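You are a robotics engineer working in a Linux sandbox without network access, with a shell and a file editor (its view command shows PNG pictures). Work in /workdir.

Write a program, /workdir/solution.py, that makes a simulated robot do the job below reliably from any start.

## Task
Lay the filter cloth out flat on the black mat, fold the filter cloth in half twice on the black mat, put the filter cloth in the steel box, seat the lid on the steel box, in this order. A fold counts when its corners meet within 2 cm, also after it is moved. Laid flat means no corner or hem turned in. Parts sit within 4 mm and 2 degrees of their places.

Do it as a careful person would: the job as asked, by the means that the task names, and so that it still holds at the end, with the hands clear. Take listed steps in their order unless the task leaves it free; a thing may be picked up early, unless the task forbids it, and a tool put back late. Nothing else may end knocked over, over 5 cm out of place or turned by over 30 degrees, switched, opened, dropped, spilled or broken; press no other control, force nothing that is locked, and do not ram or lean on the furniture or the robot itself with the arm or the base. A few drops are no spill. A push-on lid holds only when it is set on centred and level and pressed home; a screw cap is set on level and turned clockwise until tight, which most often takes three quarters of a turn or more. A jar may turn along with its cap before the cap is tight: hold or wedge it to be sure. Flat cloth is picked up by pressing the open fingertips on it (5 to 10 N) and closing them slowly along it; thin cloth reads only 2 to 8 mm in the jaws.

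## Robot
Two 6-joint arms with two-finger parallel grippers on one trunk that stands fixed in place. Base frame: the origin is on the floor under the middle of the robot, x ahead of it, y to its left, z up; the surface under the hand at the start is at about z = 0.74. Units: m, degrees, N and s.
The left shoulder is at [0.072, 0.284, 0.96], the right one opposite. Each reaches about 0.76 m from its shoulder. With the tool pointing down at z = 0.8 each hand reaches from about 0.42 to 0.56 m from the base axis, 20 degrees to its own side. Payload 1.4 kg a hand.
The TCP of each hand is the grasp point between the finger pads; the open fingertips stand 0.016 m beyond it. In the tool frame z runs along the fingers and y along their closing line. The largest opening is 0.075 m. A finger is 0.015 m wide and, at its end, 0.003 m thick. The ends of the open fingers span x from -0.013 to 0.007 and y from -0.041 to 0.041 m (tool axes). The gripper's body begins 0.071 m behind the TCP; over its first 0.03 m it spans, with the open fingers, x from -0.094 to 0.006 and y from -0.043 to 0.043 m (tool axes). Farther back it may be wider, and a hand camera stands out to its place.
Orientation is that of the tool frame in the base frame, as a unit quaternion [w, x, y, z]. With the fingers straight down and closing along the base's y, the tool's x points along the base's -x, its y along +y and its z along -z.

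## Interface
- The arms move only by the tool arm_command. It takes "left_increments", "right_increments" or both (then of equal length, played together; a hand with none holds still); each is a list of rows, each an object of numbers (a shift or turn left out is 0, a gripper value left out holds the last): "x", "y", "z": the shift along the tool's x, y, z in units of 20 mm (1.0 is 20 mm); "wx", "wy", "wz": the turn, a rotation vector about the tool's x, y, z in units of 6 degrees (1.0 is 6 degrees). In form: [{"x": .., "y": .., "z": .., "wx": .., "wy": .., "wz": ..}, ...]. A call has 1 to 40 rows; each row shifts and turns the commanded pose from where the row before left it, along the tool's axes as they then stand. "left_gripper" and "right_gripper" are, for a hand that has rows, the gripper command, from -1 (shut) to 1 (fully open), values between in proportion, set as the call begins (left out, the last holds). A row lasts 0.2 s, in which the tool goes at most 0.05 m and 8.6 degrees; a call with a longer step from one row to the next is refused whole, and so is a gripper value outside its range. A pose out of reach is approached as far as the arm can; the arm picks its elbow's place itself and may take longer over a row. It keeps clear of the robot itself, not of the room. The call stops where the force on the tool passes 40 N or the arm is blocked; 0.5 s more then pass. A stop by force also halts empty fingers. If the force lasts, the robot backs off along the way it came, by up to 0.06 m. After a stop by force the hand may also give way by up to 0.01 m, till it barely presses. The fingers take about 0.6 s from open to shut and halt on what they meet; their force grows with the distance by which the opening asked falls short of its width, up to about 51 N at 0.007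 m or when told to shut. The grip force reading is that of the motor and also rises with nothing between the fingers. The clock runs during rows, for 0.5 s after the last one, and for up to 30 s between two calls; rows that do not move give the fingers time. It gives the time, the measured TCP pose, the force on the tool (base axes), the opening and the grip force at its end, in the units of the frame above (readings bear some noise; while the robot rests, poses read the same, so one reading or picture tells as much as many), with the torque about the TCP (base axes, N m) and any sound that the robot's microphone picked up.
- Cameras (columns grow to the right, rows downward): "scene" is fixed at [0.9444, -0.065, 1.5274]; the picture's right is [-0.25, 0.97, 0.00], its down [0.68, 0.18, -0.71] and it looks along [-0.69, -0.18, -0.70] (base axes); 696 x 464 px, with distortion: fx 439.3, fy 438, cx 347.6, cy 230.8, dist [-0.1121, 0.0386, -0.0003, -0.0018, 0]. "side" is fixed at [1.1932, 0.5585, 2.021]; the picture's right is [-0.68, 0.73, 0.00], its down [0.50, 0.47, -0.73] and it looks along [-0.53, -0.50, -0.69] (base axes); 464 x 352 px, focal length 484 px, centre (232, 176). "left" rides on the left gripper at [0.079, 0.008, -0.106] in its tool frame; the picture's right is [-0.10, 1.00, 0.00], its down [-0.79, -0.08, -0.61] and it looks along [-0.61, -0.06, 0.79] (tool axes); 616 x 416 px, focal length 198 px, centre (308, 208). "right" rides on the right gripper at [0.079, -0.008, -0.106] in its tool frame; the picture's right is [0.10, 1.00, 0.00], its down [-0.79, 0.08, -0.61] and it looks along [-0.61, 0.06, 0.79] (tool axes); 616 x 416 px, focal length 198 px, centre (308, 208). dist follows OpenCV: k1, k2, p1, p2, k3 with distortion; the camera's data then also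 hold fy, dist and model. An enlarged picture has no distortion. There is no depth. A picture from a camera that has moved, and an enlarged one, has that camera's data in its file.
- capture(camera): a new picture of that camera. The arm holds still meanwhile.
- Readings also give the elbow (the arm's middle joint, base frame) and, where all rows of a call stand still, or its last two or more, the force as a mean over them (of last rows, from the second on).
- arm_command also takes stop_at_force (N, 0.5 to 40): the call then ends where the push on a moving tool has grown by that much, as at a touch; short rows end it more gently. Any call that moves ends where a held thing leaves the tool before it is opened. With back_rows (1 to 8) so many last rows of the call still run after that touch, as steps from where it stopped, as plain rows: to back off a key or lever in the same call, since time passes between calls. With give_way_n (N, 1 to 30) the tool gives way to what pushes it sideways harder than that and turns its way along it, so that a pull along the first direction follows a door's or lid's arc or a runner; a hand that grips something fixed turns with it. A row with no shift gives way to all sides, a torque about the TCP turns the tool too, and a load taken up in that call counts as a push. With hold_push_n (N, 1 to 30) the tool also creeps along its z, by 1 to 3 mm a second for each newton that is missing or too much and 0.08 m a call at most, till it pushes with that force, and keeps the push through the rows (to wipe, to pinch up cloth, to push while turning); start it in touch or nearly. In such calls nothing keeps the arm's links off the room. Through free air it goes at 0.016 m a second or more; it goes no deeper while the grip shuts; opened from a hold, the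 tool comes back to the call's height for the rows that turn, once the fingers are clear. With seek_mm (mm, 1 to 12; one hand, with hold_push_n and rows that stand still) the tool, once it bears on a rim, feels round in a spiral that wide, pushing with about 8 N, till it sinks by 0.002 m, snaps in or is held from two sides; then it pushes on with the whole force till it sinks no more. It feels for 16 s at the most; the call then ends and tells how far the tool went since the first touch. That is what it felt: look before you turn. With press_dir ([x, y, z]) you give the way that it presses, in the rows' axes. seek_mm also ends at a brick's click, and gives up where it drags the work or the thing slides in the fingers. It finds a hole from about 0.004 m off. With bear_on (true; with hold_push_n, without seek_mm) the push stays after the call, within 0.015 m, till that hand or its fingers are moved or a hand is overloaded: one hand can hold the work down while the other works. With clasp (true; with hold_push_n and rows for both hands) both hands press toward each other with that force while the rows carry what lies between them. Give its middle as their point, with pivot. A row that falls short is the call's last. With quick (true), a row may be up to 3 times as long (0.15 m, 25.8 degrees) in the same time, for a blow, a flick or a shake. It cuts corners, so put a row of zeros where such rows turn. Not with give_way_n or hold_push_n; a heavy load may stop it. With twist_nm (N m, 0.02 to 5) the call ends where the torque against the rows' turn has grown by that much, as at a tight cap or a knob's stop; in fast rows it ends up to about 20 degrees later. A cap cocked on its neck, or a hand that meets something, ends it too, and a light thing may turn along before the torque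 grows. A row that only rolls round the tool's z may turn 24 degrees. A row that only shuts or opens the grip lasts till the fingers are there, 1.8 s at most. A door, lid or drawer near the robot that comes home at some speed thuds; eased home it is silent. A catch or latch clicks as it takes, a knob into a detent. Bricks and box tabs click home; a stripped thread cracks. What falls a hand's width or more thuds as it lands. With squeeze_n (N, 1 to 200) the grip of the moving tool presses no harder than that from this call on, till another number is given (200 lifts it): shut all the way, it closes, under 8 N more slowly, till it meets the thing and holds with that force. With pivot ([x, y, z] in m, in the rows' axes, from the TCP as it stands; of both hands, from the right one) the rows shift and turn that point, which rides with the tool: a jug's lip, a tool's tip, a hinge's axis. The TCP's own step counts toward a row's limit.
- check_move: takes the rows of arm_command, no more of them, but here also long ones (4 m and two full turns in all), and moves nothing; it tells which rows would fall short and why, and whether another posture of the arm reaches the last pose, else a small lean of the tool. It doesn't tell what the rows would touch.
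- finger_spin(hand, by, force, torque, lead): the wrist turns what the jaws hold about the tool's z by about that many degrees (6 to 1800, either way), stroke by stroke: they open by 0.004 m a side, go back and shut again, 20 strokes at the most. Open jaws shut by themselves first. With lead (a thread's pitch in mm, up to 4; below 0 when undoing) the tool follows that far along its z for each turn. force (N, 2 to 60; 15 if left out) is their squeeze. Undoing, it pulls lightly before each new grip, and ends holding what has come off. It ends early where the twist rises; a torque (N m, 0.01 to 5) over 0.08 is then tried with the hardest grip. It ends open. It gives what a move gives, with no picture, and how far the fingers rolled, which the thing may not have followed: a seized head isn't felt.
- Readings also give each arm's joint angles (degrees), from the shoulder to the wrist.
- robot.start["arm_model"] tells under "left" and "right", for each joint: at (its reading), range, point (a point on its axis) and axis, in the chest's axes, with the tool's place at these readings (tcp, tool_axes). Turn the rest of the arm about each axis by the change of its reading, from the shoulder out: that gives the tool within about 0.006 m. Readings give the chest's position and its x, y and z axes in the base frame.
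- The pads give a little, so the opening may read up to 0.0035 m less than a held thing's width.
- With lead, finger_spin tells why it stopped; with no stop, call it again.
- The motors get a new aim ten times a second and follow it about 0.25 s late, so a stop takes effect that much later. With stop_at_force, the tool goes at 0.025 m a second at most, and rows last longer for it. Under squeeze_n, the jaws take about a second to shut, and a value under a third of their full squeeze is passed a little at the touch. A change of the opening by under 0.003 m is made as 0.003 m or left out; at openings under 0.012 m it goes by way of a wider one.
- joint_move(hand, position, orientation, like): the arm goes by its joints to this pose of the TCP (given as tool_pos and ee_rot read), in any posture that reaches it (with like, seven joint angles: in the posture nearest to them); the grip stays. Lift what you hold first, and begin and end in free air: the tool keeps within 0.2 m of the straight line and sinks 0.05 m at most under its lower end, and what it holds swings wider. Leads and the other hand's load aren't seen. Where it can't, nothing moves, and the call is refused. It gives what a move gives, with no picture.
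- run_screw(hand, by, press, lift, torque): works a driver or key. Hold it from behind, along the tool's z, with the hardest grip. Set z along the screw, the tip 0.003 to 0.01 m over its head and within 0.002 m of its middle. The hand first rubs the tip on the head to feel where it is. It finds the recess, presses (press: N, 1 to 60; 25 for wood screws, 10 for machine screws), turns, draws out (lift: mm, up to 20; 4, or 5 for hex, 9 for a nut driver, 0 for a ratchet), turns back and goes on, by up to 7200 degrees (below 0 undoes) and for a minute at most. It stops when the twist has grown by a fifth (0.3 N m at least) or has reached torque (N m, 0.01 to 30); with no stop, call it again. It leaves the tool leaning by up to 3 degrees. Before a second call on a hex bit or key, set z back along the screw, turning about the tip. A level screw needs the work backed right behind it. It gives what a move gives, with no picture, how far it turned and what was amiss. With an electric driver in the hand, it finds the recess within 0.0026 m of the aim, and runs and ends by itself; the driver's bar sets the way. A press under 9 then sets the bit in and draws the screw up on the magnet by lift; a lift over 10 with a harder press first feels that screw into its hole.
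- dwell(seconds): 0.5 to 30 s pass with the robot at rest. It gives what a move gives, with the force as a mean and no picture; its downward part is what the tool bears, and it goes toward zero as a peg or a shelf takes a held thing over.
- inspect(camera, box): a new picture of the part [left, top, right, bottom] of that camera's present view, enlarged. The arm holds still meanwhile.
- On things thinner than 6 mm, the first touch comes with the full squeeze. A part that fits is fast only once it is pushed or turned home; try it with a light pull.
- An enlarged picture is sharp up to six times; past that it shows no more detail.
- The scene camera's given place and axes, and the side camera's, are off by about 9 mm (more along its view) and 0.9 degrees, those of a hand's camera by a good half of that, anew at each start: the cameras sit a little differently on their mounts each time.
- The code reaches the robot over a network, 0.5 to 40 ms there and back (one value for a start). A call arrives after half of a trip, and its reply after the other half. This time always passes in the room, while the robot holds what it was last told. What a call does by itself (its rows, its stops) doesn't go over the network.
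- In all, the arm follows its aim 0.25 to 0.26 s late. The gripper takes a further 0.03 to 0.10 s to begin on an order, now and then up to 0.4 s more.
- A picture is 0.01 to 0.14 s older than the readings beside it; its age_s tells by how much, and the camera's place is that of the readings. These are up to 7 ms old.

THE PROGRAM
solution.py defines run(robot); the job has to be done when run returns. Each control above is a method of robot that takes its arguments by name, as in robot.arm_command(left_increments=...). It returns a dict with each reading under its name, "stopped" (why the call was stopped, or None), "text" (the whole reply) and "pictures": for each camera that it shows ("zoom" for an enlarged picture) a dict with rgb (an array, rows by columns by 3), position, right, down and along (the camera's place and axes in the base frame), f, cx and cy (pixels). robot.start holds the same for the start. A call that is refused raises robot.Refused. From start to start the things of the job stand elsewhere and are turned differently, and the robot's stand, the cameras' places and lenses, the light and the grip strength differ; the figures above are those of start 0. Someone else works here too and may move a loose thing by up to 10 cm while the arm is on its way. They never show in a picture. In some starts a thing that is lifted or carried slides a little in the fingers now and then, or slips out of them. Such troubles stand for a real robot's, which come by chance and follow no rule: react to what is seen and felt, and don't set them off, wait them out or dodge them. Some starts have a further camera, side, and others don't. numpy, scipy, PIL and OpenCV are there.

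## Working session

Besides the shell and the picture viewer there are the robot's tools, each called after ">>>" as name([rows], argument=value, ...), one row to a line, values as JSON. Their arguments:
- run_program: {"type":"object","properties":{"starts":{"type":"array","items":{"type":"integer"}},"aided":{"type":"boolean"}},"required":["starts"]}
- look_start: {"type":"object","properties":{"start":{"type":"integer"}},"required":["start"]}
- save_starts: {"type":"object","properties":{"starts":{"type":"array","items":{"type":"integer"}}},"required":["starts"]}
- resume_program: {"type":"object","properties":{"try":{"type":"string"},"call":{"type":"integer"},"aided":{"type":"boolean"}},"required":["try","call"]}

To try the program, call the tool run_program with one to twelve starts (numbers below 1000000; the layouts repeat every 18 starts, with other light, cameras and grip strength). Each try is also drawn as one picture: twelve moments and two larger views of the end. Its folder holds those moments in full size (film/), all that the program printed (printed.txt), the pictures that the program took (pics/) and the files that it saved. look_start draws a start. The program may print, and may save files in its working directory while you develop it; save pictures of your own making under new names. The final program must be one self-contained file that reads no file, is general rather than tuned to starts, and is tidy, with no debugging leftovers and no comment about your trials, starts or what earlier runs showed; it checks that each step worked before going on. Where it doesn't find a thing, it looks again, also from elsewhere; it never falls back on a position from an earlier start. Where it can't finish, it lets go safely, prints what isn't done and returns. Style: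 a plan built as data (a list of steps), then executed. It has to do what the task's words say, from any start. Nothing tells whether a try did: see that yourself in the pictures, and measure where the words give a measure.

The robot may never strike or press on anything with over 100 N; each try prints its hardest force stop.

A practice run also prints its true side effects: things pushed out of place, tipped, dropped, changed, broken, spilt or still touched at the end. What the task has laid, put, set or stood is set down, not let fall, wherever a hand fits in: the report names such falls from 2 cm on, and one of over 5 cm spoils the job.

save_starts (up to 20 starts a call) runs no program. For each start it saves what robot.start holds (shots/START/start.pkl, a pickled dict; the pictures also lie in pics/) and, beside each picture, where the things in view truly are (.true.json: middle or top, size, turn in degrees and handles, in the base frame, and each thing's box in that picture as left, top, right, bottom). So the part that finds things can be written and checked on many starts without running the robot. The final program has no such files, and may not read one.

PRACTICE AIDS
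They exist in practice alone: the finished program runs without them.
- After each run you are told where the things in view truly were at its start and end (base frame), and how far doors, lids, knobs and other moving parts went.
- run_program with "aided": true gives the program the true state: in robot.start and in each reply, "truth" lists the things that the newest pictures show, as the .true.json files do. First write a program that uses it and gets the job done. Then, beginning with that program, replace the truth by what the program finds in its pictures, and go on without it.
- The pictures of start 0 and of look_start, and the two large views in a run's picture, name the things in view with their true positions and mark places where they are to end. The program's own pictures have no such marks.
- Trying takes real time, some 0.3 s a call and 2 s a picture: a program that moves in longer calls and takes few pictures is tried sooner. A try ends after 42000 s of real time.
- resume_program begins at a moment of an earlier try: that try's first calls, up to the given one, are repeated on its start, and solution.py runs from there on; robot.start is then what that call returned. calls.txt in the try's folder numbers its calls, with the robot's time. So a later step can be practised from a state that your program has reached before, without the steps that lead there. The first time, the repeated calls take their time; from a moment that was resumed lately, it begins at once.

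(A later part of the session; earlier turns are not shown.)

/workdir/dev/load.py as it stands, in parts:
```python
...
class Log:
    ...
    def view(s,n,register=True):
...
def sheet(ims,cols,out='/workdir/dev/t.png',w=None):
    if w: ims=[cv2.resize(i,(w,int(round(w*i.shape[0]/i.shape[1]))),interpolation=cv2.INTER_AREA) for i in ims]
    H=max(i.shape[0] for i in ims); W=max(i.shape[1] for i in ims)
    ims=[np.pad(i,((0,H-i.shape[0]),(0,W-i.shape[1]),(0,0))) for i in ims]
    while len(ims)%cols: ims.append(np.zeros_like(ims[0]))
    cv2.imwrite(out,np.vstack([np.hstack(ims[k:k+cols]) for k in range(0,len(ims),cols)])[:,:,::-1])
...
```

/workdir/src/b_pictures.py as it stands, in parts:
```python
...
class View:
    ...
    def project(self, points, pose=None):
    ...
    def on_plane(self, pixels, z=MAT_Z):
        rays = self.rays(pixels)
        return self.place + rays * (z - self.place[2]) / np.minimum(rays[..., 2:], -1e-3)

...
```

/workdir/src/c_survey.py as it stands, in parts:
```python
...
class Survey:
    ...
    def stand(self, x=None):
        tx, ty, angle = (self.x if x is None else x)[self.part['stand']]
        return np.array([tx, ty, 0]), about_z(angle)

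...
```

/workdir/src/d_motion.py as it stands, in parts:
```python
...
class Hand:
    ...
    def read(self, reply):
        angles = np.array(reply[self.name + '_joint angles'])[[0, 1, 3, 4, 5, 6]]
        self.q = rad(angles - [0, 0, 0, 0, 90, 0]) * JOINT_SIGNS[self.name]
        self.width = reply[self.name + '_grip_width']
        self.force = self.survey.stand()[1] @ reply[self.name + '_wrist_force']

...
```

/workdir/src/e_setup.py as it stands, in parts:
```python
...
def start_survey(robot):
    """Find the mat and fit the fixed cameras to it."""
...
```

```bash
cd /workdir && cat src/h_cloth_steps.py; cat dev/harness.py dev/xl.py dev/build.py dev/load.py dev/k2.py dev/k3.py dev/x5.py dev/sh.py dev/an20.py dev/fake.py
```

```text
# ---------------------------------------------------------------- spreading

class Site:
    """Where the cloth is to lie: its middle, and the way that leads from its near hem to its far one."""

    def __init__(self, middle, ahead):
        self.middle, self.ahead, self.left = np.array(middle), direction(ahead), left_of(direction(ahead))

    def xy(self, ahead, left=0.0):
        return self.middle + ahead * self.ahead + left * self.left


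def choose_site(rig):
    near = max(-0.2, rig.left.foot[0] / 2 + rig.right.foot[0] / 2 + 0.22)
    return Site((near + CLOTH_SIDE / 2, 0.032), 0.0)


def side_of(hand):
    return 1 if hand.name == 'left' else -1


class Hold:
    """A corner in the jaws, and how the hand must turn to lay the cloth ahead of it on the site."""

    def __init__(self, scoop, toward, site):
        self.scoop, self.hand, self.hem = scoop, scoop.hand, scoop.hem(toward)
        self.yaw = heading(toward) - self.hem + wrap(heading(-side_of(self.hand) * site.left) - heading(toward))
        self.flips = direction(heading(scoop.bisector) + self.yaw) @ site.ahead < 0

    def joints(self, tip, share, steep, bend, guess):
        """For the cloth turned so far to the site, falling away ahead so steeply and bent so at the fingertips."""
        over, bend = (np.pi - steep, -bend) if self.flips else (steep, bend)
        yaw = share * self.yaw
        return self.hand.reach(tip, self.scoop.carrying(self.hem, yaw, over, bend), guess,
                               np.r_[direction(self.hem + yaw), 0])

    def strain(self, site):
        """How far the wrist would fall short of keeping the hem untwisted."""
        lying = self.scoop.facing + self.yaw - self.flips * side_of(self.hand) * np.pi / 2
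        hanging = lying + side_of(self.hand) * np.pi / 4
        rolls = [facing - self.hand.outward(site.xy(ahead, side_of(self.hand) * 0.14))
                 for facing, ahead in ((hanging, 0.2), (lying, -0.15))]
        return sum((max(abs(roll) - rad(112), 0) / rad(60)) ** 2 for roll in rolls)


def best_pair(rig, site, corners, limit):
    """The cheapest scoops of two corners, by the left hand and the right, that keep the arms apart."""
    choices = [[(s.cost + min(Hold(s, other.xy - corner.xy, site).strain(site), 2.5), s)
                for s in scoop_options(hand, corner)]
               for hand, corner, other in zip(rig.hands, corners, corners[::-1])]
    pairs = sorted(((a + b, s, t) for a, s in choices[0] for b, t in choices[1]), key=lambda pair: pair[0])
    return next(((cost, [s, t]) for cost, s, t in pairs if cost < limit and gap_between(s.balls, t.balls) > 0.03),
                (np.inf, None))


def choose_hem(rig, site, outline, shunned):
    """Scoops for the two pointed places of the outline that most likely span a whole hem."""
    def corner_cost(corner):
        return min(corner.doubt, 12) / 4 + 3 * sum(norm(corner.xy - xy) < 0.03 for xy in shunned)

    pairs = [(corner_cost(a) + corner_cost(b) + abs(norm(a.xy - b.xy) - CLOTH_SIDE + 0.01) / 0.04
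              + min(outline.bulge(a.xy, b.xy) / 0.03, 2), a, b)
             for a, b in permutations(outline.corners(), 2)
             if norm(a.xy - b.xy) > 0.18 and unit(a.xy - b.xy) @ site.left > -0.35]
    best = (np.inf, None)
    for cost, *corners in sorted(pairs, key=lambda pair: pair[0]):
        extra, scoops = best_pair(rig, site, corners, 2 * (best[0] - cost)) if cost < best[0] else (0, None)
        if scoops:
            best = (cost + extra / 2, scoops)
    note('hem cost', float(best[0]))
    return best[1]


def choose_corner(rig, outline, shunned):
    """A scoop, by the left hand, of the place of the outline that is most likely a corner."""
    options = [(min(corner.doubt, 30) / 3 + scoop.cost + 5 * sum(norm(corner.xy - xy) < 0.03 for xy in shunned), scoop)
               for corner in outline.corners() for scoop in scoop_options(rig.left, corner)[:1]]
    return [min(options, key=lambda option: option[0])[1]] if options else None


def trail_out(rig, site, scoop):
    """Hang the cloth by one corner and trail it over the mat, which brings its other corners out."""
    hand = scoop.hand
    facing, start, end = hand.outward(site.middle), site.xy(0.14, -0.17), site.xy(-0.12, 0.19)
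    rise = [upright(hand, at((hand.tip[:2] + start) / 2, 0.28)), upright(hand, at(start, 0.46), facing)]
    fall = [upright(hand, at(start + share * (end - start), height), facing)
            for share, height in ((0.14, 0.39), (0.8, 0.09))]
    if rig.line({hand: rise}, speed=0.25) and rig.line({hand: fall + [upright(hand, at(end, 0.012), facing)]}, speed=0.18):
        let_go(rig, [hand], 0.03)


def hang_and_lay(rig, site, scoops):
    """Lift the cloth by two places, draw it taut, and lay it out by drawing it toward the robot."""
    left, right = rig.hands
    holds = [Hold(s, t.xy - s.xy, site) for s, t in (scoops, scoops[::-1])]
    middle, across = (left.tip + right.tip)[:2] / 2, (left.tip - right.tip)[:2]
    swing, span = wrap(heading(site.left) - heading(across)), norm(across)
    front = SCOOP_DEPTH * 0.7 - CLOTH_SIDE / 2
    top = site.xy(front + 0.35)

    def lead(stops, **options):
        routes = {hand: [hand.q] for hand in rig.hands}
        for xy, width, height, share, steep, bend in stops:
            way = direction(heading(across) + share * swing)
            for hold in holds:
                tip = at(xy + side_of(hold.hand) * width / 2 * way, height)
                routes[hold.hand].append(hold.joints(tip, share, steep(hold), bend(hold), routes[hold.hand][-1]))
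        return rig.line({hand: route[1:] for hand, route in routes.items()}, **options)

    def rising(share):
        return (lambda hold: np.pi / 2 * (2 - share if hold.flips else share),
                lambda hold: (1 - share) * np.pi / 2 * (-1 if hold.flips else 1) - share * rad(45))

    def fixed(steep, bend):
        return lambda hold: rad(steep), lambda hold: rad(bend)

    if not lead([(middle + share ** 2 * (top - middle), max(0.96 * span, share * 0.2), 0.02 + 0.33 * share ** 0.7, share,
                  *rising(share ** 0.6)) for share in (0.1, 0.25, 0.5, 0.75, 1)], speed=0.22):
        return
    for _ in range(8):
        span = norm(left.tip - right.tip)
        if not lead([(top, span + 0.03, 0.35, 1, *rising(1))], speed=0.05):
            return
        if norm(left.tip - right.tip) < span + 0.018:
            break
    span = norm(left.tip - right.tip)
    note('taut', float(span), 'flips', [h.flips for h in holds], [round(np.degrees(h.yaw)) for h in holds])
    rig.fixed_views([at(top, 0.35), at(top)], 0.15)
    if lead([(site.xy(front + ahead), span + VARIANT['pull'], height, 1, *fixed(steep, bend)) for ahead, height, steep, bend in (
            (0.305, 0.3, 85, -35), (0.2, 0.19, 70, -5), (0.11, 0.09, 45, 20), (0.05, 0.035, 20, 40),
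            (0, 0.011, 0, VARIANT['bend']))], speed=0.16):
        note('laid', left.tip, right.tip, [round(np.degrees(np.arccos(-h.pose()[1][2, 2]))) for h in rig.hands])
        rig.fixed_views([left.tip, right.tip], 0.05)
        let_go(rig, rig.hands)


def lies_flat(outline, site):
    """Whether the outline is the whole square, on the mat, with no corner or hem turned in."""
    quad = outline.quad(site.ahead)
    if quad is None:
        return False
    sides = [(a.xy, b.xy) for a, b in zip(quad, quad[1:] + quad[:1])]
    note('quad', 'sides', np.array([norm(a - b) for a, b in sides]), 'bulge', np.array([outline.bulge(a, b) for a, b in sides]), 'blunt', np.array([c.blunt for c in quad]), 'angle', [round(np.degrees(c.angle)) for c in quad])
    return (outline.area > 0.96 * CLOTH_SIDE ** 2
            and all(c.blunt < 0.005 and (np.abs(c.xy) < MAT_HALF + 0.005).all() for c in quad)
            and all(norm(a - b) > CLOTH_SIDE - 0.018 and outline.bulge(a, b) < 0.012 for a, b in sides))


def see_cloth(rig, xy, margin):
    outline = cloth_outline(look_round(rig, np.array(xy), margin))
    stage(f'area {outline.area:.4f}')
    return outline


def spread_cloth(rig, site, rounds=5):
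    outline, shunned = see_cloth(rig, (-0.06, 0.2), 0.25), []
    for _ in range(rounds):
        heap = outline.area < 0.035 and np.ptp(outline.points, axis=0).max() < 0.27 or outline.middle[1] > 0.2
        scoops = (not heap and choose_hem(rig, site, outline, shunned)) or choose_corner(rig, outline, shunned)
        made = scoops and take(rig, scoops, 0.035)
        shunned = [] if made else shunned + [scoop.xy for scoop in scoops or []]
        if made and len(made) == 2:
            hang_and_lay(rig, site, made)
        elif made:
            trail_out(rig, site, made[0])
        put_down(rig)
        outline = see_cloth(rig, (0.0, 0.04), 0.24)
        if lies_flat(outline, site):
            return outline
    raise Failed('the cloth does not lie flat')


# ---------------------------------------------------------------- folding

FOLD_ARC = ((0.02, 0.07, 25, 80), (0.11, 0.21, 60, 55), (0.3, 0.37, 85, 25), (0.5, 0.44, 100, 0),
            (0.7, 0.39, 120, -15), (0.86, 0.24, 145, -30), (0.96, 0.07, 170, -45), (1, 0, 180, -50))


def fold_route(scoop, other, goal, lowest):
    """Joint angles that carry a scooped corner over onto the goal, and how badly the arm manages that."""
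    hand, hem = scoop.hand, scoop.hem(other.xy - scoop.xy)
    along = direction(hem)
    start = scoop.xy + SCOOP_DEPTH * scoop.bisector
    end = goal + SCOOP_DEPTH * (2 * (scoop.bisector @ along) * along - scoop.bisector)
    route, strain = [scoop.q], 0.0
    for share, rise, over, bend in FOLD_ARC:
        tip = at(start + share * (end - start) - VARIANT['pull'] / 2 * along, lowest + rise * norm(end - start))
        axes = scoop.carrying(hem, 0, rad(over), rad(bend))
        route.append(hand.reach(tip, axes, route[-1], np.r_[along, 0]))
        place, actual = hand.pose(route[-1])
        strain = max(strain, norm(place - tip) / 0.002 + norm((axes.T - actual.T) @ np.r_[along, 0]) / 0.3)
    return route[1:], strain


def plan_fold(rig, corners, goals, layers):
    """The scoops, by the left hand and the right, that best carry the corners onto the goals."""
    choices = []
    for hand, corner, other, goal in zip(rig.hands, corners, corners[::-1], goals):
        choices.append([])
        for scoop in scoop_options(hand, corner, layers, (0, 24)[:layers]):
            route, strain = fold_route(scoop, other, goal, (2 * layers + 3) * LAYER)
            choices[-1].append((scoop.cost + strain, scoop, [hand.balls(q) for q in [scoop.pose(HOVER), scoop.q] + route]))
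    best = (np.inf, None)
    for a, s, left_balls in choices[0]:
        for b, t, right_balls in choices[1]:
            gap = min(gap_between(*pair) for pair in zip(left_balls, right_balls))
            if a + b + max(0.03 - gap, 0) / 0.005 < best[0]:
                best = (a + b + max(0.03 - gap, 0) / 0.005, [s, t])
    note('fold plan', float(best[0]))
    return best[1]


def fold(rig, corners, goals, layers):
    """Take two corners and lay them over onto the goals."""
    scoops = plan_fold(rig, corners, goals, layers)
    scoops = scoops and take(rig, scoops)
    if not scoops:
        raise Failed('the corners cannot be taken')
    routes = {s.hand: fold_route(s, t, goal, (2 * layers + 3) * LAYER)[0]
              for s, t, goal in zip(scoops, scoops[::-1], goals)}
    if rig.line({h: r[:4] for h, r in routes.items()}, speed=0.12):
        note('mid', *[hand.tip for hand in routes]); rig.fixed_views([hand.tip for hand in routes], 0.1)
    if rig.line({h: r[4:] for h, r in routes.items()}, speed=0.12):
        note('folded', *[hand.tip for hand in routes], 'for', *[h.pose(r[-1])[0] for h, r in routes.items()], 'goals', *goals, [round(np.degrees(np.arccos(-h.pose()[1][2, 2]))) for h in rig.hands])
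        rig.fixed_views([hand.tip for hand in routes], 0.08)
        let_go(rig, rig.hands)
    put_down(rig)


def fold_far_to_near(rig, site, outline):
    near_left, far_left, far_right, near_right = outline.quad(site.ahead)
    fold(rig, (far_left, far_right), (near_left.xy, near_right.xy), 1)
    return see_cloth(rig, site.xy(-0.07), 0.18)


def fold_left_to_right(rig, site, outline):
    near_left, far_left, far_right, near_right = outline.quad(site.ahead)
    fold(rig, (far_left, near_left), (far_right.xy, near_right.xy), 2)
    return see_cloth(rig, site.xy(-0.07, -0.07), 0.13)


# ================= dev harness
import pickle, time, base64, zlib
np.set_printoptions(precision=3, suppress=True, linewidth=200)
def pack(sv):
    d = dict(sv.__dict__); d['fixed'] = {k: {**v, 'rgb': v['rgb'].shape} for k, v in d['fixed'].items()}
    return pickle.dumps(d)
def unpack(b):
    sv = Survey.__new__(Survey); sv.__dict__.update(pickle.loads(b))
    sv.fixed = {k: {**v, 'rgb': np.zeros(v['rgb'], np.uint8)} for k, v in sv.fixed.items()}
    return sv
class Spy:
    def __init__(s, robot, n=0):
        s.robot, s.start, s.Refused, s.n, s.log, s.rig, s.extra, s.truth, s.t = robot, robot.start, robot.Refused, n, [], None, None, robot.start.get('truth'), 0
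        s.states = {}
    def __getattr__(s, name):
        f = getattr(s.robot, name)
        def g(**k):
            if s.rig is not None:
                s.states[s.n] = dict(survey=pack(s.rig.survey), hands=[dict(aim=s.aims[i], goal=h.goal, load=s.loads[i], opening=h.opening) for i, h in enumerate(s.rig.hands)])
            r = f(**k); s.n += 1; s.t = r.get('time_s', s.t)
            if s.rig is not None: s.aims = [h.aim.copy() for h in s.rig.hands]; s.loads = [h.load.copy() for h in s.rig.hands]
            if r.get('truth'): s.truth = r['truth']
            s.log.append(dict(n=s.n, name=name, args=k, reply=dict(r), x=None if s.rig is None else s.rig.survey.x.copy(), aims=getattr(s, 'aims', None)))
            if name == 'arm_command':
                odd = [l for l in r['text'].split('\n') if not l.startswith(('left_', 'right_', 'chest', 'time_s', 'truth')) and 'joints allow' not in l]
                if odd: note('!!', ' '.join(odd)[:130])
            return r
        return g
    def attach(s, rig):
        s.rig = rig; s.aims = [h.aim.copy() for h in rig.hands]; s.loads = [h.load.copy() for h in rig.hands]
    def thing(s, name):
        return next((t for t in s.truth if t['name'] == name), None)
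    def save(s):
        if s.rig is not None:
            s.states[s.n] = dict(survey=pack(s.rig.survey), hands=[dict(aim=h.aim, goal=h.goal, load=h.load, opening=h.opening) for h in s.rig.hands])
        for e in s.log:
            for p in e['reply'].get('pictures', {}).values():
                if not isinstance(p['rgb'], bytes): p['rgb'] = cv2.imencode('.jpg', p['rgb'][:, :, ::-1], [cv2.IMWRITE_JPEG_QUALITY, 97, cv2.IMWRITE_JPEG_SAMPLING_FACTOR, cv2.IMWRITE_JPEG_SAMPLING_FACTOR_444])[1].tobytes()
        pickle.dump(dict(log=s.log, states=s.states, start=s.start, extra=dict(mat=s.mat, more=s.extra)), open('log.pkl', 'wb'))
def dev_rig(robot):
    if RESUME is None:
        spy = Spy(robot); survey = start_survey(spy); rig = Rig(spy, survey); spy.attach(rig)
        spy.mat = spy.thing('black mat') if spy.truth else None
        return spy, rig, False
    n, st, start = pickle.loads(zlib.decompress(base64.b64decode(RESUME)))
    spy = Spy(robot, n); survey = unpack(st['survey'])
    spy.start = {**start, **{k: v for k, v in robot.start.items()}}; spy.mat = start.get('mat')
    rig = Rig(spy, survey)
    for h, d in zip(rig.hands, st['hands']): h.__dict__.update(d)
    spy.attach(rig)
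    return spy, rig, True
def to_mat(spy, p):
    m = spy.mat; p = np.array(p, float)
    return (p - [m['top'][0], m['top'][1], 0]) @ about_z(rad(m['yaw'] + 90))
SPY = []
def note(*a):
    with open('notes.txt', 'a') as f: print(f'[{SPY[0].n} {SPY[0].t:.0f}s]' if SPY else '', *[(x * 1e3).round().astype(int).tolist() if isinstance(x, np.ndarray) else f'{x:.3f}' if isinstance(x, float) else x for x in a], file=f)
def say(spy, *a): note(*a)
def stage(tag):
    spy = SPY[0]; T = next((t for e in spy.log[::-1][:8] for t in e['reply'].get('truth') or [] if t['name'] == 'filter cloth'), None)
    note('==', tag, *([] if T is None else ['open', T['lies_open'], 'top', T['top_z'], to_mat(spy, T['own_corners']) - [0, 0, MAT_Z]]))
def run(robot):
    spy, rig, resumed = dev_rig(robot); SPY[:] = [spy]
    try: experiment(spy, rig, resumed)
    except Exception:
        import traceback; print(traceback.format_exc()[-100:]); note(traceback.format_exc())
    spy.save()
def snap(rig,h,box=(238,140,378,234)): return rig.robot.inspect(camera=h.name,box=list(box))
def truth_corners(rig):
    spy=rig.robot
    for cam in('scene','side','right','left'):
        spy.inspect(camera=cam,box=[0,0,60,40]) if False else spy.capture(camera=cam)
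        if spy.thing('filter cloth'): break
    return to_mat(spy,spy.thing('filter cloth')['own_corners'])
def by_site(C,site):
    ways=[a*site.ahead+b*site.left for a,b in((-1,1),(1,1),(1,-1),(-1,-1))]
    return [max(C,key=lambda c:c[:2]@w) for w in ways]
def flipped(A0,h,inward,al,be):
    f=unit(inward-(inward@h)*h)
    return turn(np.cross(UP,np.r_[f,0])*al)@turn(np.cross(UP,np.r_[inward,0])*(be-np.pi/2))@A0
# build.py exp.py [run_dir call]  -> dev solution ; build.py final -> final solution
import sys,glob,pickle,base64,zlib
src=''.join(open(f).read() for f in sorted(glob.glob('/workdir/src/[a-y]_*.py')))
if sys.argv[1]=='final':
    out=''.join(l for l in (src+open('/workdir/src/z_run.py').read()).splitlines(True) if not l.lstrip().startswith(('note(','stage(')))
else:
    res=None
    if len(sys.argv)>2:
        D=pickle.load(open(f'/workdir/runs/{sys.argv[2]}/log.pkl','rb'));n=int(sys.argv[3])
        st={k:v for k,v in D['start'].items() if k not in('pictures','text')}
        for e in D['log']:
            if e['n']<=n: st.update({k:v for k,v in e['reply'].items() if k not in('pictures','text')})
        if 'mat' not in st: st['mat']=next((t for t in D['start'].get('truth',[]) if t['name']=='black mat'),None)
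        res=base64.b64encode(zlib.compress(pickle.dumps((n,D['states'][n],st)))).decode()
    out=src+open('/workdir/dev/harness.py').read()+f'RESUME={res!r}\n'+open('/workdir/dev/xl.py').read()+open(sys.argv[1]).read()
compile(out,'s','exec');open('/workdir/solution.py','w').write(out)
import sys,pickle,json,time,glob
for f in sorted(glob.glob('/workdir/src/[a-y]_*.py')): exec(compile(open(f).read(),f,'exec'))
np.set_printoptions(precision=3,suppress=True,linewidth=200)
class Log:
    """views of a logged run"""
    def __init__(s,name):
        s.D=pickle.load(open(f'/workdir/runs/{name}/log.pkl','rb')); s.log=s.D['log']; s.by={e['n']:e for e in s.log}
    def survey(s,n):
        k=min(k for k in s.D['states'] if k>=n); sv=Survey.__new__(Survey); sv.__dict__.update(pickle.loads(s.D['states'][k]['survey'])); sv.fixed={k:{**v,'rgb':np.zeros(v['rgb'],np.uint8)} for k,v in getattr(sv,'fixed',{}).items()}; return sv
    def pics(s): return [(e['n'],e['name'],e['args']['camera']) for e in s.log if e['name'] in('capture','inspect')]
    def view(s,n,register=True):
        e=s.by[n]; cam=e['args']['camera']; p=dict(next(iter(e['reply']['pictures'].values())))
        p['rgb']=cv2.imdecode(np.frombuffer(p['rgb'],np.uint8),1)[:,:,::-1]
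        sv=s.survey(n); v=sv.view(cam,p)
        if cam in HANDS and register:
            if e['name']=='capture': v.registered=sv.register(v)
            else:
                m=max(k for k,nm,c in s.pics() if k<n and nm=='capture' and c==cam); w=s.view(m); v.place,v.axes=w.place,w.axes
        v.hidden=s.rig(n,sv).hidden(v)
        return v
    def rig(s,n,sv=None):
        st=dict(s.D['start'])
        for e in s.log:
            if e['n']<=n: st.update({k:v for k,v in e['reply'].items() if k.startswith(('left_','right_'))})
        r=type('R',(),dict(start=st)); return Rig(r,sv or s.survey(n))
    def looks(s):
        'groups of pictures taken without a move between'
        out=[];cur=[]
        for e in s.log:
            if e['name'] in('capture','inspect'): cur.append(e['n'])
            elif cur: out.append(cur);cur=[]
        return out+([cur] if cur else [])
    def corners(s,ns):
        T=next((t for t in map(s.truth,ns) if t),None); return None if T is None else s.to_mat(T['own_corners'])
    def truth(s,n,name='filter cloth'):
        T=s.by[n]['reply'].get('truth') or []; return next((t for t in T if t['name']==name),None)
    def to_mat(s,p):
        m=s.D['extra']['mat'] if s.D.get('extra') else next(t for t in s.D['start']['truth'] if t['name']=='black mat')
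        return (np.array(p,float)-[m['top'][0],m['top'][1],0])@about_z(rad(m['yaw']+90))
def sheet(ims,cols,out='/workdir/dev/t.png',w=None):
    if w: ims=[cv2.resize(i,(w,int(round(w*i.shape[0]/i.shape[1]))),interpolation=cv2.INTER_AREA) for i in ims]
    H=max(i.shape[0] for i in ims); W=max(i.shape[1] for i in ims)
    ims=[np.pad(i,((0,H-i.shape[0]),(0,W-i.shape[1]),(0,0))) for i in ims]
    while len(ims)%cols: ims.append(np.zeros_like(ims[0]))
    cv2.imwrite(out,np.vstack([np.hstack(ims[k:k+cols]) for k in range(0,len(ims),cols)])[:,:,::-1])
def top(v,o=None,C=None,low=(-.26,-.24),high=(.24,.46),cs=True):
    g=TABLE_GRID; im=np.ascontiguousarray(g.draw(v,v.rgb,MAT_Z+.001).astype(np.uint8))
    P=lambda p:tuple(int(round(k)) for k in g.cell(p)[::-1])
    if o is not None and len(o.points):
        cv2.polylines(im,[np.int32(np.round(g.cell(o.points)[:,::-1]))],True,(0,255,0),1)
        for c in (o.corners() if cs else []):
            cv2.line(im,P(c.xy),P(c.xy+.02*c.inward),(0,255,255),1); cv2.putText(im,f'{c.doubt:.0f}',P(c.xy-.015*c.inward),0,.45,(255,255,0) if c.doubt<4 else (0,200,255))
    if C is not None:
        for i,p in enumerate(C): cv2.circle(im,P(p),4,(255,0,0),1)
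    a,b=g.cell(low).astype(int),g.cell(high).astype(int)
    return np.ascontiguousarray(im[a[0]:b[0],a[1]:b[1]])
exec(open('/workdir/dev/load.py').read())
note=lambda *a:0; VARIANT=dict(pull=.008,bend=50)
class C:
    def __init__(s,xy,a): s.xy=np.array(xy); s.inward=direction(rad(a))
for run in ('008_start1','008_start6','008_start17','008_start12','008_start3','008_start9'):
    rig=Log(run).rig(30); site=choose_site(rig); print(run,rig.left.foot,site.middle); h=.159
    NL,FL,FR,NR=C(site.xy(-h,h),-45),C(site.xy(h,h),-135),C(site.xy(h,-h),135),C(site.xy(-h,-h),45)
    ML,MR=C(site.xy(0,h),-135),C(site.xy(0,-h),135)
    for cs,gs,l in (((FL,FR),(NL.xy,NR.xy),1),((ML,NL),(MR.xy,NR.xy),2)):
        t=time.time(); sc=plan_fold(rig,cs,gs,l); t=time.time()-t
        if sc is None: print('none'); continue
        R=[fold_route(s,o,g,(2*l+3)*LAYER) for s,o,g in zip(sc,sc[::-1],gs)]
        print(f' {t:.1f}s',[[round(np.degrees(x)) for x in(s.style[0],s.facing,s.tilt)] for s in sc],'strain',[round(float(r[1]),1) for r in R],'gaps',[round(gap_between(rig.left.balls(a),rig.right.balls(b))*1e3) for a,b in zip(*[[s.pose(HOVER),s.q]+r[0] for s,r in zip(sc,R)])],'end z',[h_.pose(r[0][-1])[1][:,2].round(2) for h_,r in zip(rig.hands,R)])
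exec(open('/workdir/dev/load.py').read())
note=lambda *a:0; VARIANT=dict(pull=.008,bend=50)
class C:
    def __init__(s,xy,a): s.xy=np.array(xy); s.inward=direction(rad(a))
rig=Log('008_start17').rig(30); h=.159
for dx in (0,.03):
  site=choose_site(rig); site.middle[0]+=dx
  NL,NR=C(site.xy(-h,h),-45),C(site.xy(-h,-h),45); ML,MR=C(site.xy(0,h),-135),C(site.xy(0,-h),135)
  for sw in (0,-30):
    s=Scoop(rig.right,NL.xy,NL.inward,2,rad(sw),1,rad(24)); r,st=fold_route(s,ML,NR.xy,.014); print(dx,sw,st,np.degrees(s.tilt))
    for q,(share,rise,over,bend) in zip(r,FOLD_ARC):
        p,A=rig.right.pose(q); W=s.carrying(s.hem(ML.xy-s.xy),0,rad(over),rad(bend))
        print('  ',np.degrees(q).round(),p.round(3),A[:,2].round(2),W[:,2].round(2),round(float(norm((A-W)[0])),2),round(rig.right.crowding(q).max()*1e3,1))
def experiment(spy,rig,resumed):
    box=to_mat(spy,spy.thing('steel box')['centre'])[:2]
    learn_arms(rig); site=choose_site(rig)
    o=spread_cloth(rig,site,4); o=fold_far_to_near(rig,site,o); o=fold_left_to_right(rig,site,o); box_cloth(rig,site,o,box)
# sh.py run cols width n1 n2 ... : raw pictures of these calls
exec(open('/workdir/dev/load.py').read())
G=Log(sys.argv[1]); cols,w=int(sys.argv[2]),int(sys.argv[3]); ims=[]
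if len(sys.argv)==4: print(G.pics()); sys.exit()
for n in map(int,sys.argv[4:]):
    p=next(iter(G.by[n]['reply']['pictures'].values())); im=cv2.imdecode(np.frombuffer(p['rgb'],np.uint8),1)[:,:,::-1].copy()
    cv2.putText(im,f"{n} {G.by[n]['args']['camera']}",(4,16),0,.6,(0,255,255),2); ims.append(im)
sheet(ims,cols,w=w)
# an20.py camidx cols width run... : one camera of every look_round
exec(open('/workdir/dev/load.py').read())
k,cols,w=map(int,sys.argv[1:4]); ims=[]
for run in sys.argv[4:]:
    G=Log(run); L=[ns for ns in G.looks() if len(ns)>=5][2:]
    for ns in L[:cols]:
        v=G.view(ns[k]); im=top(v,None,G.corners(ns),low=(-.25,-.2),high=(.22,.27)); cv2.putText(im,f'{run[4:]} {ns[k]}',(4,16),0,.6,(0,255,255),2); ims.append(im)
    while len(ims)%cols: ims.append(np.zeros_like(ims[0]))
sheet(ims,cols,w=w)
# offline dry run of solution.py: a perfect robot with the start's pictures
exec(open('/workdir/solution.py').read())
import sys
class Fake:
    Refused=Exception
    def __init__(s,n): s.start=pickle.load(open(f'/workdir/shots/{n}/start.pkl','rb')); import json; s.start['truth']=json.load(open(f'/workdir/shots/{n}/pics/000_scene.true.json'))['things']
r=Fake(int(sys.argv[1])); spy,rig,_=dev_rig(r)
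L,R=rig.hands
for h in rig.hands:
    for xy in((0,.02),(-.08,.28)):
        p=watch_pose(h,np.array(xy)); print(h.name,p[0],np.degrees(h.joints(*p)))
    for f in (45,-135,0,135):
        for xy,hh in(((.2,.1),.35),((-.16,.1),0.01)):
            p=carry_pose(h,xy,hh,rad(f)); q=h.joints(*p); h.q=q; print(f,np.degrees(q),round(np.degrees(facing_of(h))),round(rig.plate_gap(h.balls(q)[-10:]),3))
```

View /workdir/shots/5/pics/000_scene.png

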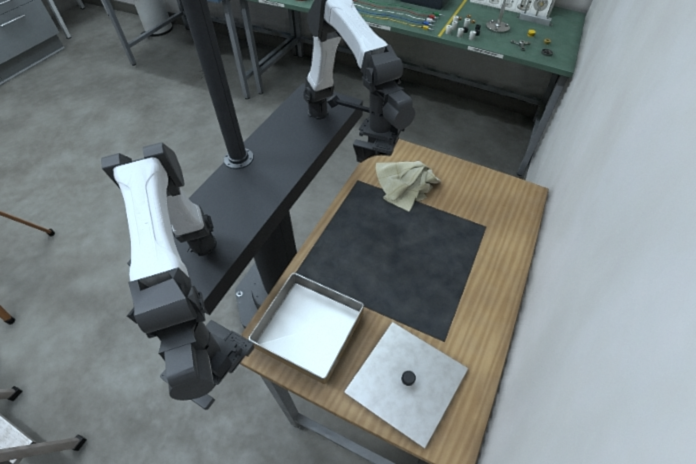

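```bash
cd /workdir && ls shots/5/pics && cat shots/5/pics/000_scene.true.json | head -c 3000; cat dev/x6.py
```

```text
000_left.json
000_left.png
000_left.true.json
000_right.json
000_right.png
000_right.true.json
000_scene.json
000_scene.png
000_scene.true.json
000_side.json
000_side.png
000_side.true.json
{"time_s": 0.0, "things": [{"name": "filter cloth", "centre": [0.428, 0.245, 0.755], "corners": [[0.464, 0.128, 0.743], [0.513, 0.295, 0.741], [0.344, 0.312, 0.741], [0.296, 0.257, 0.741]], "top_z": 0.794, "own_corners": [[0.451, 0.319, 0.742], [0.494, 0.209, 0.741], [0.464, 0.128, 0.743], [0.287, 0.281, 0.741]], "lies_open": 0.29, "box": [376, 161, 441, 211]}, {"name": "black mat", "top": [0.48, -0.02, 0.742], "size": [0.4, 0.43], "yaw": -90.0}, {"name": "cloth box", "top": [0.38, -0.337, 0.744], "size": [0.2, 0.2], "yaw": -90.0}, {"name": "steel lid", "centre": [0.647, -0.348, 0.757], "size": [0.21, 0.21, 0.034], "yaw": 171.0, "tilt": 0, "foot_top_z": [0.74, 0.774], "box": [344, 322, 469, 449]}, {"name": "steel box", "centre": [0.38, -0.337, 0.765], "size": [0.206, 0.206, 0.05], "yaw": -90.0, "tilt": 0, "foot_top_z": [0.74, 0.79], "box": [248, 272, 364, 384]}]}def experiment(spy,rig,resumed):
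    site=choose_site(rig); L,R=rig.hands
    C=truth_corners(rig); stage('begin'); spy.dwell(seconds=10); C=truth_corners(rig); stage('dwelt')
    NL,FL,FR,NR=by_site(C,site)
    ways={L:direction(rad(135)),R:direction(rad(-135))}; xy={L:NL[:2]-.035*ways[L],R:NR[:2]-.035*ways[R]}
    A={L:grip_axes(rad(45)),R:grip_axes(rad(-45))}
    rig.fixed_views([NL],.04); rig.fixed_views([NR],.04)
    rig.line({h:[(at(xy[h],.08),A[h]),(at(xy[h],.02),A[h])] for h in xy},openings={L:0,R:0})
    rig.line({h:[(at(xy[h],-.003),A[h])] for h in xy},speed=.04)
    rig.play({h:[h.goal] for h in xy},loads={h:h.bearing(-3*UP) for h in xy})
    z={h:h.tip[2]-MAT_Z for h in xy}; note('contact',L.tip,R.tip,L.force.round(),R.force.round())
    for h in xy: snap(rig,h)
    up={L:0.0,R:.003}
    rig.line({h:[(at(xy[h],z[h]+up[h]),A[h])] for h in xy},rows=2); note('raised',L.tip,R.tip)
    rig.line({h:[(at(xy[h]+.03*ways[h],z[h]+up[h]),A[h])] for h in xy},speed=.04); note('mid',L.tip,R.tip)
    for h in xy: snap(rig,h)
    rig.line({h:[(at(xy[h]+.055*ways[h],z[h]+up[h]),A[h])] for h in xy},speed=.04); note('end',L.tip,R.tip)
    rig.line({h:[(at(xy[h]+.055*ways[h],.08),A[h])] for h in xy},openings={L:.04,R:.04})
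    o=see_cloth(rig,(0,.04),.24); rig.fixed_views([NL],.04); rig.fixed_views([NR],.04)
    nl,fl,fr,nr=o.quad(site.ahead)
    scoops=best_pair(rig,site,(fl,fr))[1]
    rig.line({s.hand:[s.hover()] for s in scoops},speed=.25,openings={L:.04,R:.04})
    scoops=[s.aimed(cloth_outline([rig.look(s.hand.name)])) for s in scoops]
    rig.line({s.hand:[s.pose(.015)] for s in scoops},rows=3); rig.line({s.hand:[s.pose(-.003)] for s in scoops},speed=.04)
    rig.play({h:[h.goal] for h in xy},loads={h:h.bearing(-7*UP) for h in xy})
    for w in(.04,.028,.016,0):
        if w<.04: rig.grip({L:w,R:w},rows=3 if w else 5,squeeze_n=30)
        for h in xy: snap(rig,h)
        stage(f'w {w} {L.width} {R.width} {(L.tip*1e3).round()} {(R.tip*1e3).round()}')
    rig.line({s.hand:[s.pose(.02)] for s in scoops},speed=.1)
    for h in xy: snap(rig,h)
    stage(f'lifted {(L.tip*1e3).round()} {(R.tip*1e3).round()}')
```

```bash
cd /workdir && cat > dev/pl.py <<'E'
exec(open('/workdir/dev/load.py').read())
ims=[]
for n,cam in((5,'scene'),(5,'side'),(3,'scene'),(3,'side'),(8,'scene'),(8,'side')):
    st=pickle.load(open(f'/workdir/shots/{n}/start.pkl','rb'))
    r=type('R',(),dict(start=st)); sv=start_survey(r); v=sv.view(cam,st['pictures'][cam]); sh,sw=sv.stand()
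    P=lambda p:v.project(np.array(p)@sw.T+sh)
    c=P([[x,y,.85] for x in(-.15,.2) for y in(-.5,.5)]); lo=np.maximum(c.min(0).astype(int),0); hi=c.max(0).astype(int)
    im=v.rgb[lo[1]:hi[1],lo[0]:hi[0]]; k=600/im.shape[1]
    im=cv2.resize(np.uint8(255*(im/255.)**.6),None,fx=k,fy=k,interpolation=cv2.INTER_CUBIC)
    X0,X1,Y,Z0,Z1=map(float,sys.argv[1:6])
    for z,col in((Z1,(255,0,0)),(Z0,(0,255,0))):
        pts=np.vstack([np.linspace(a,b,20) for a,b in zip([(X0,-Y,z),(X1,-Y,z),(X1,Y,z),(X0,Y,z)],[(X1,-Y,z),(X1,Y,z),(X0,Y,z),(X0,-Y,z)])])
        for p in (P(pts)-lo)*k: cv2.circle(im,tuple(int(a) for a in p),1,col,-1)
    ims.append(im); print(n,cam,((v.place-sh)@sw).round(2))
sheet(ims,3)
E
python3 dev/pl.py -.12 .15 .42 .79 .84
```

```text
5 scene [ 0.64 -0.65  1.67]
5 side [0.72 0.47 1.68]
3 scene [0.52 0.75 1.42]
3 side [ 0.5  -1.18  1.6 ]
8 scene [ 0.53 -0.83  1.42]
8 side [0.12 0.71 1.41]
```

View /workdir/dev/t.png

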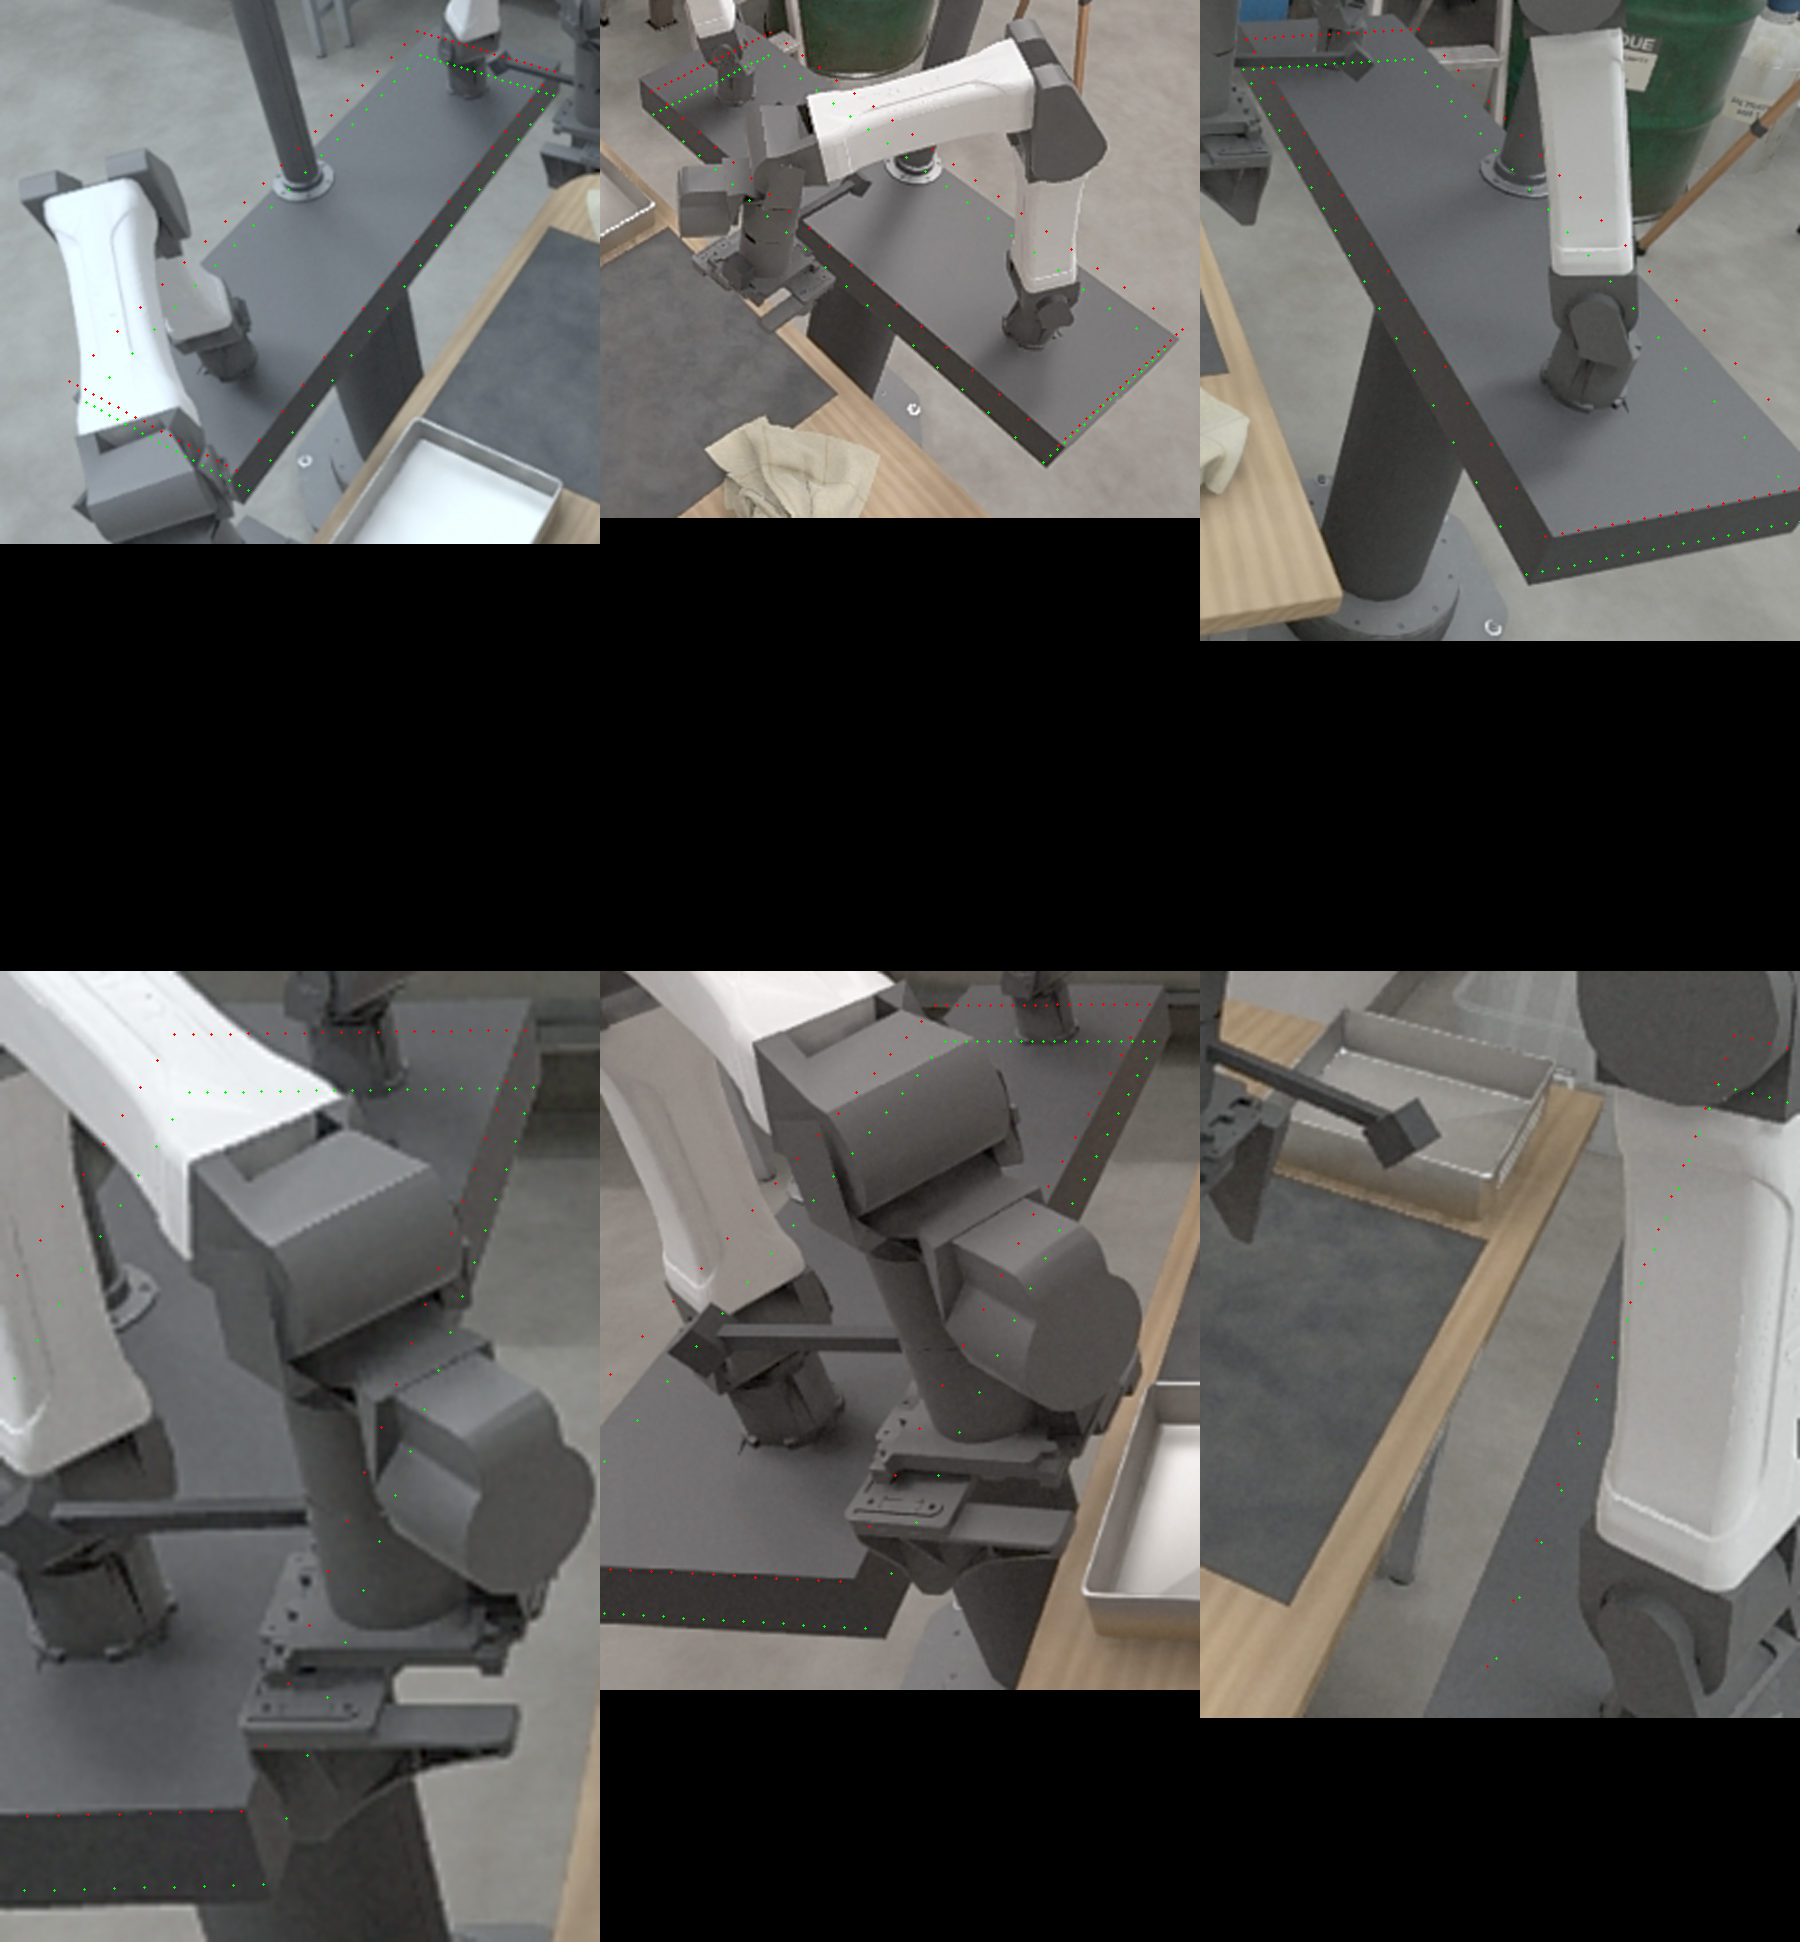

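```bash
cd /workdir && cat > dev/pl2.py <<'E'
exec(open('/workdir/dev/load.py').read())
V=[]
for i,(n,cam) in enumerate(((5,'scene'),(5,'side'),(3,'scene'),(3,'side'),(8,'scene'),(8,'side'))):
    st=pickle.load(open(f'/workdir/shots/{n}/start.pkl','rb'))
    r=type('R',(),dict(start=st)); sv=start_survey(r); v=sv.view(cam,st['pictures'][cam]); sh,sw=sv.stand()
    c=v.project(np.array([[x,y,.85] for x in(-.15,.2) for y in(-.5,.5)])@sw.T+sh); lo=np.maximum(c.min(0).astype(int),0); hi=c.max(0).astype(int)
    k=600/v.rgb[lo[1]:hi[1],lo[0]:hi[0]].shape[1]
    T=next(t for t in json.load(open(f'/workdir/shots/{n}/pics/000_scene.true.json'))['things'] if t['name']=='black mat')
    V.append((v,-np.array([T['top'][0],T['top'][1],0]),lo,k,np.array([600*(i%3),971*(i//3)])))
# view, (front?, ysign, top?), pixel
pts=[(0,(1,-1,1),(235,478)),(0,(1,-1,0),(247,503)),(1,(1,1,1),(1060,440)),(1,(1,1,0),(1046,466)),(1,(0,1,1),(1180,338)),(1,(1,-1,1),(641,78)),(1,(1,-1,0),(643,105)),
(2,(1,1,1),(1552,537)),(2,(1,1,0),(1530,583)),(2,(0,-1,1),(1400,17)),(3,(1,-1,1),(247,1810)),(3,(1,-1,0),(268,1902)),(3,(1,1,1),(531,1000)),(4,(1,-1,1),(856,1577)),(4,(1,-1,0),(885,1637)),(4,(1,1,1),(1162,987)),(4,(1,1,0),(1170,1030))]
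def res(p):
    return np.concatenate([((V[i][0].project(np.array([p[f],s*p[2],p[3+t]])+V[i][1])-V[i][2])*V[i][3]+V[i][4]-px) for i,(f,s,t),px in pts])
r=least_squares(res,[-.12,.15,.42,.79,.84]); print(r.x, res(r.x).reshape(-1,2).round())
v,o,lo,k,off=V[5]
for px in((1620,1250),(1425,1715)): print([v.on_plane((np.array(px)-off)/k+lo,z)-o for z in (r.x[4],)])
E
python3 dev/pl2.py
```

```text
[-0.088  0.161  0.432  0.795  0.856] [[-6.  2.]
 [-3.  1.]
 [ 4.  7.]
 [-0.  2.]
 [ 1. -2.]
 [-1.  3.]
 [ 0.  4.]
 [ 1. -1.]
 [-1. -0.]
 [-2. -1.]
 [-1. -3.]
 [ 5. -3.]
 [-1.  5.]
 [-3.  1.]
 [-1. -0.]
 [ 1.  0.]
 [-0.  2.]]
[array([ 0.161, -0.055,  0.856])]
[array([0.162, 0.335, 0.856])]
```

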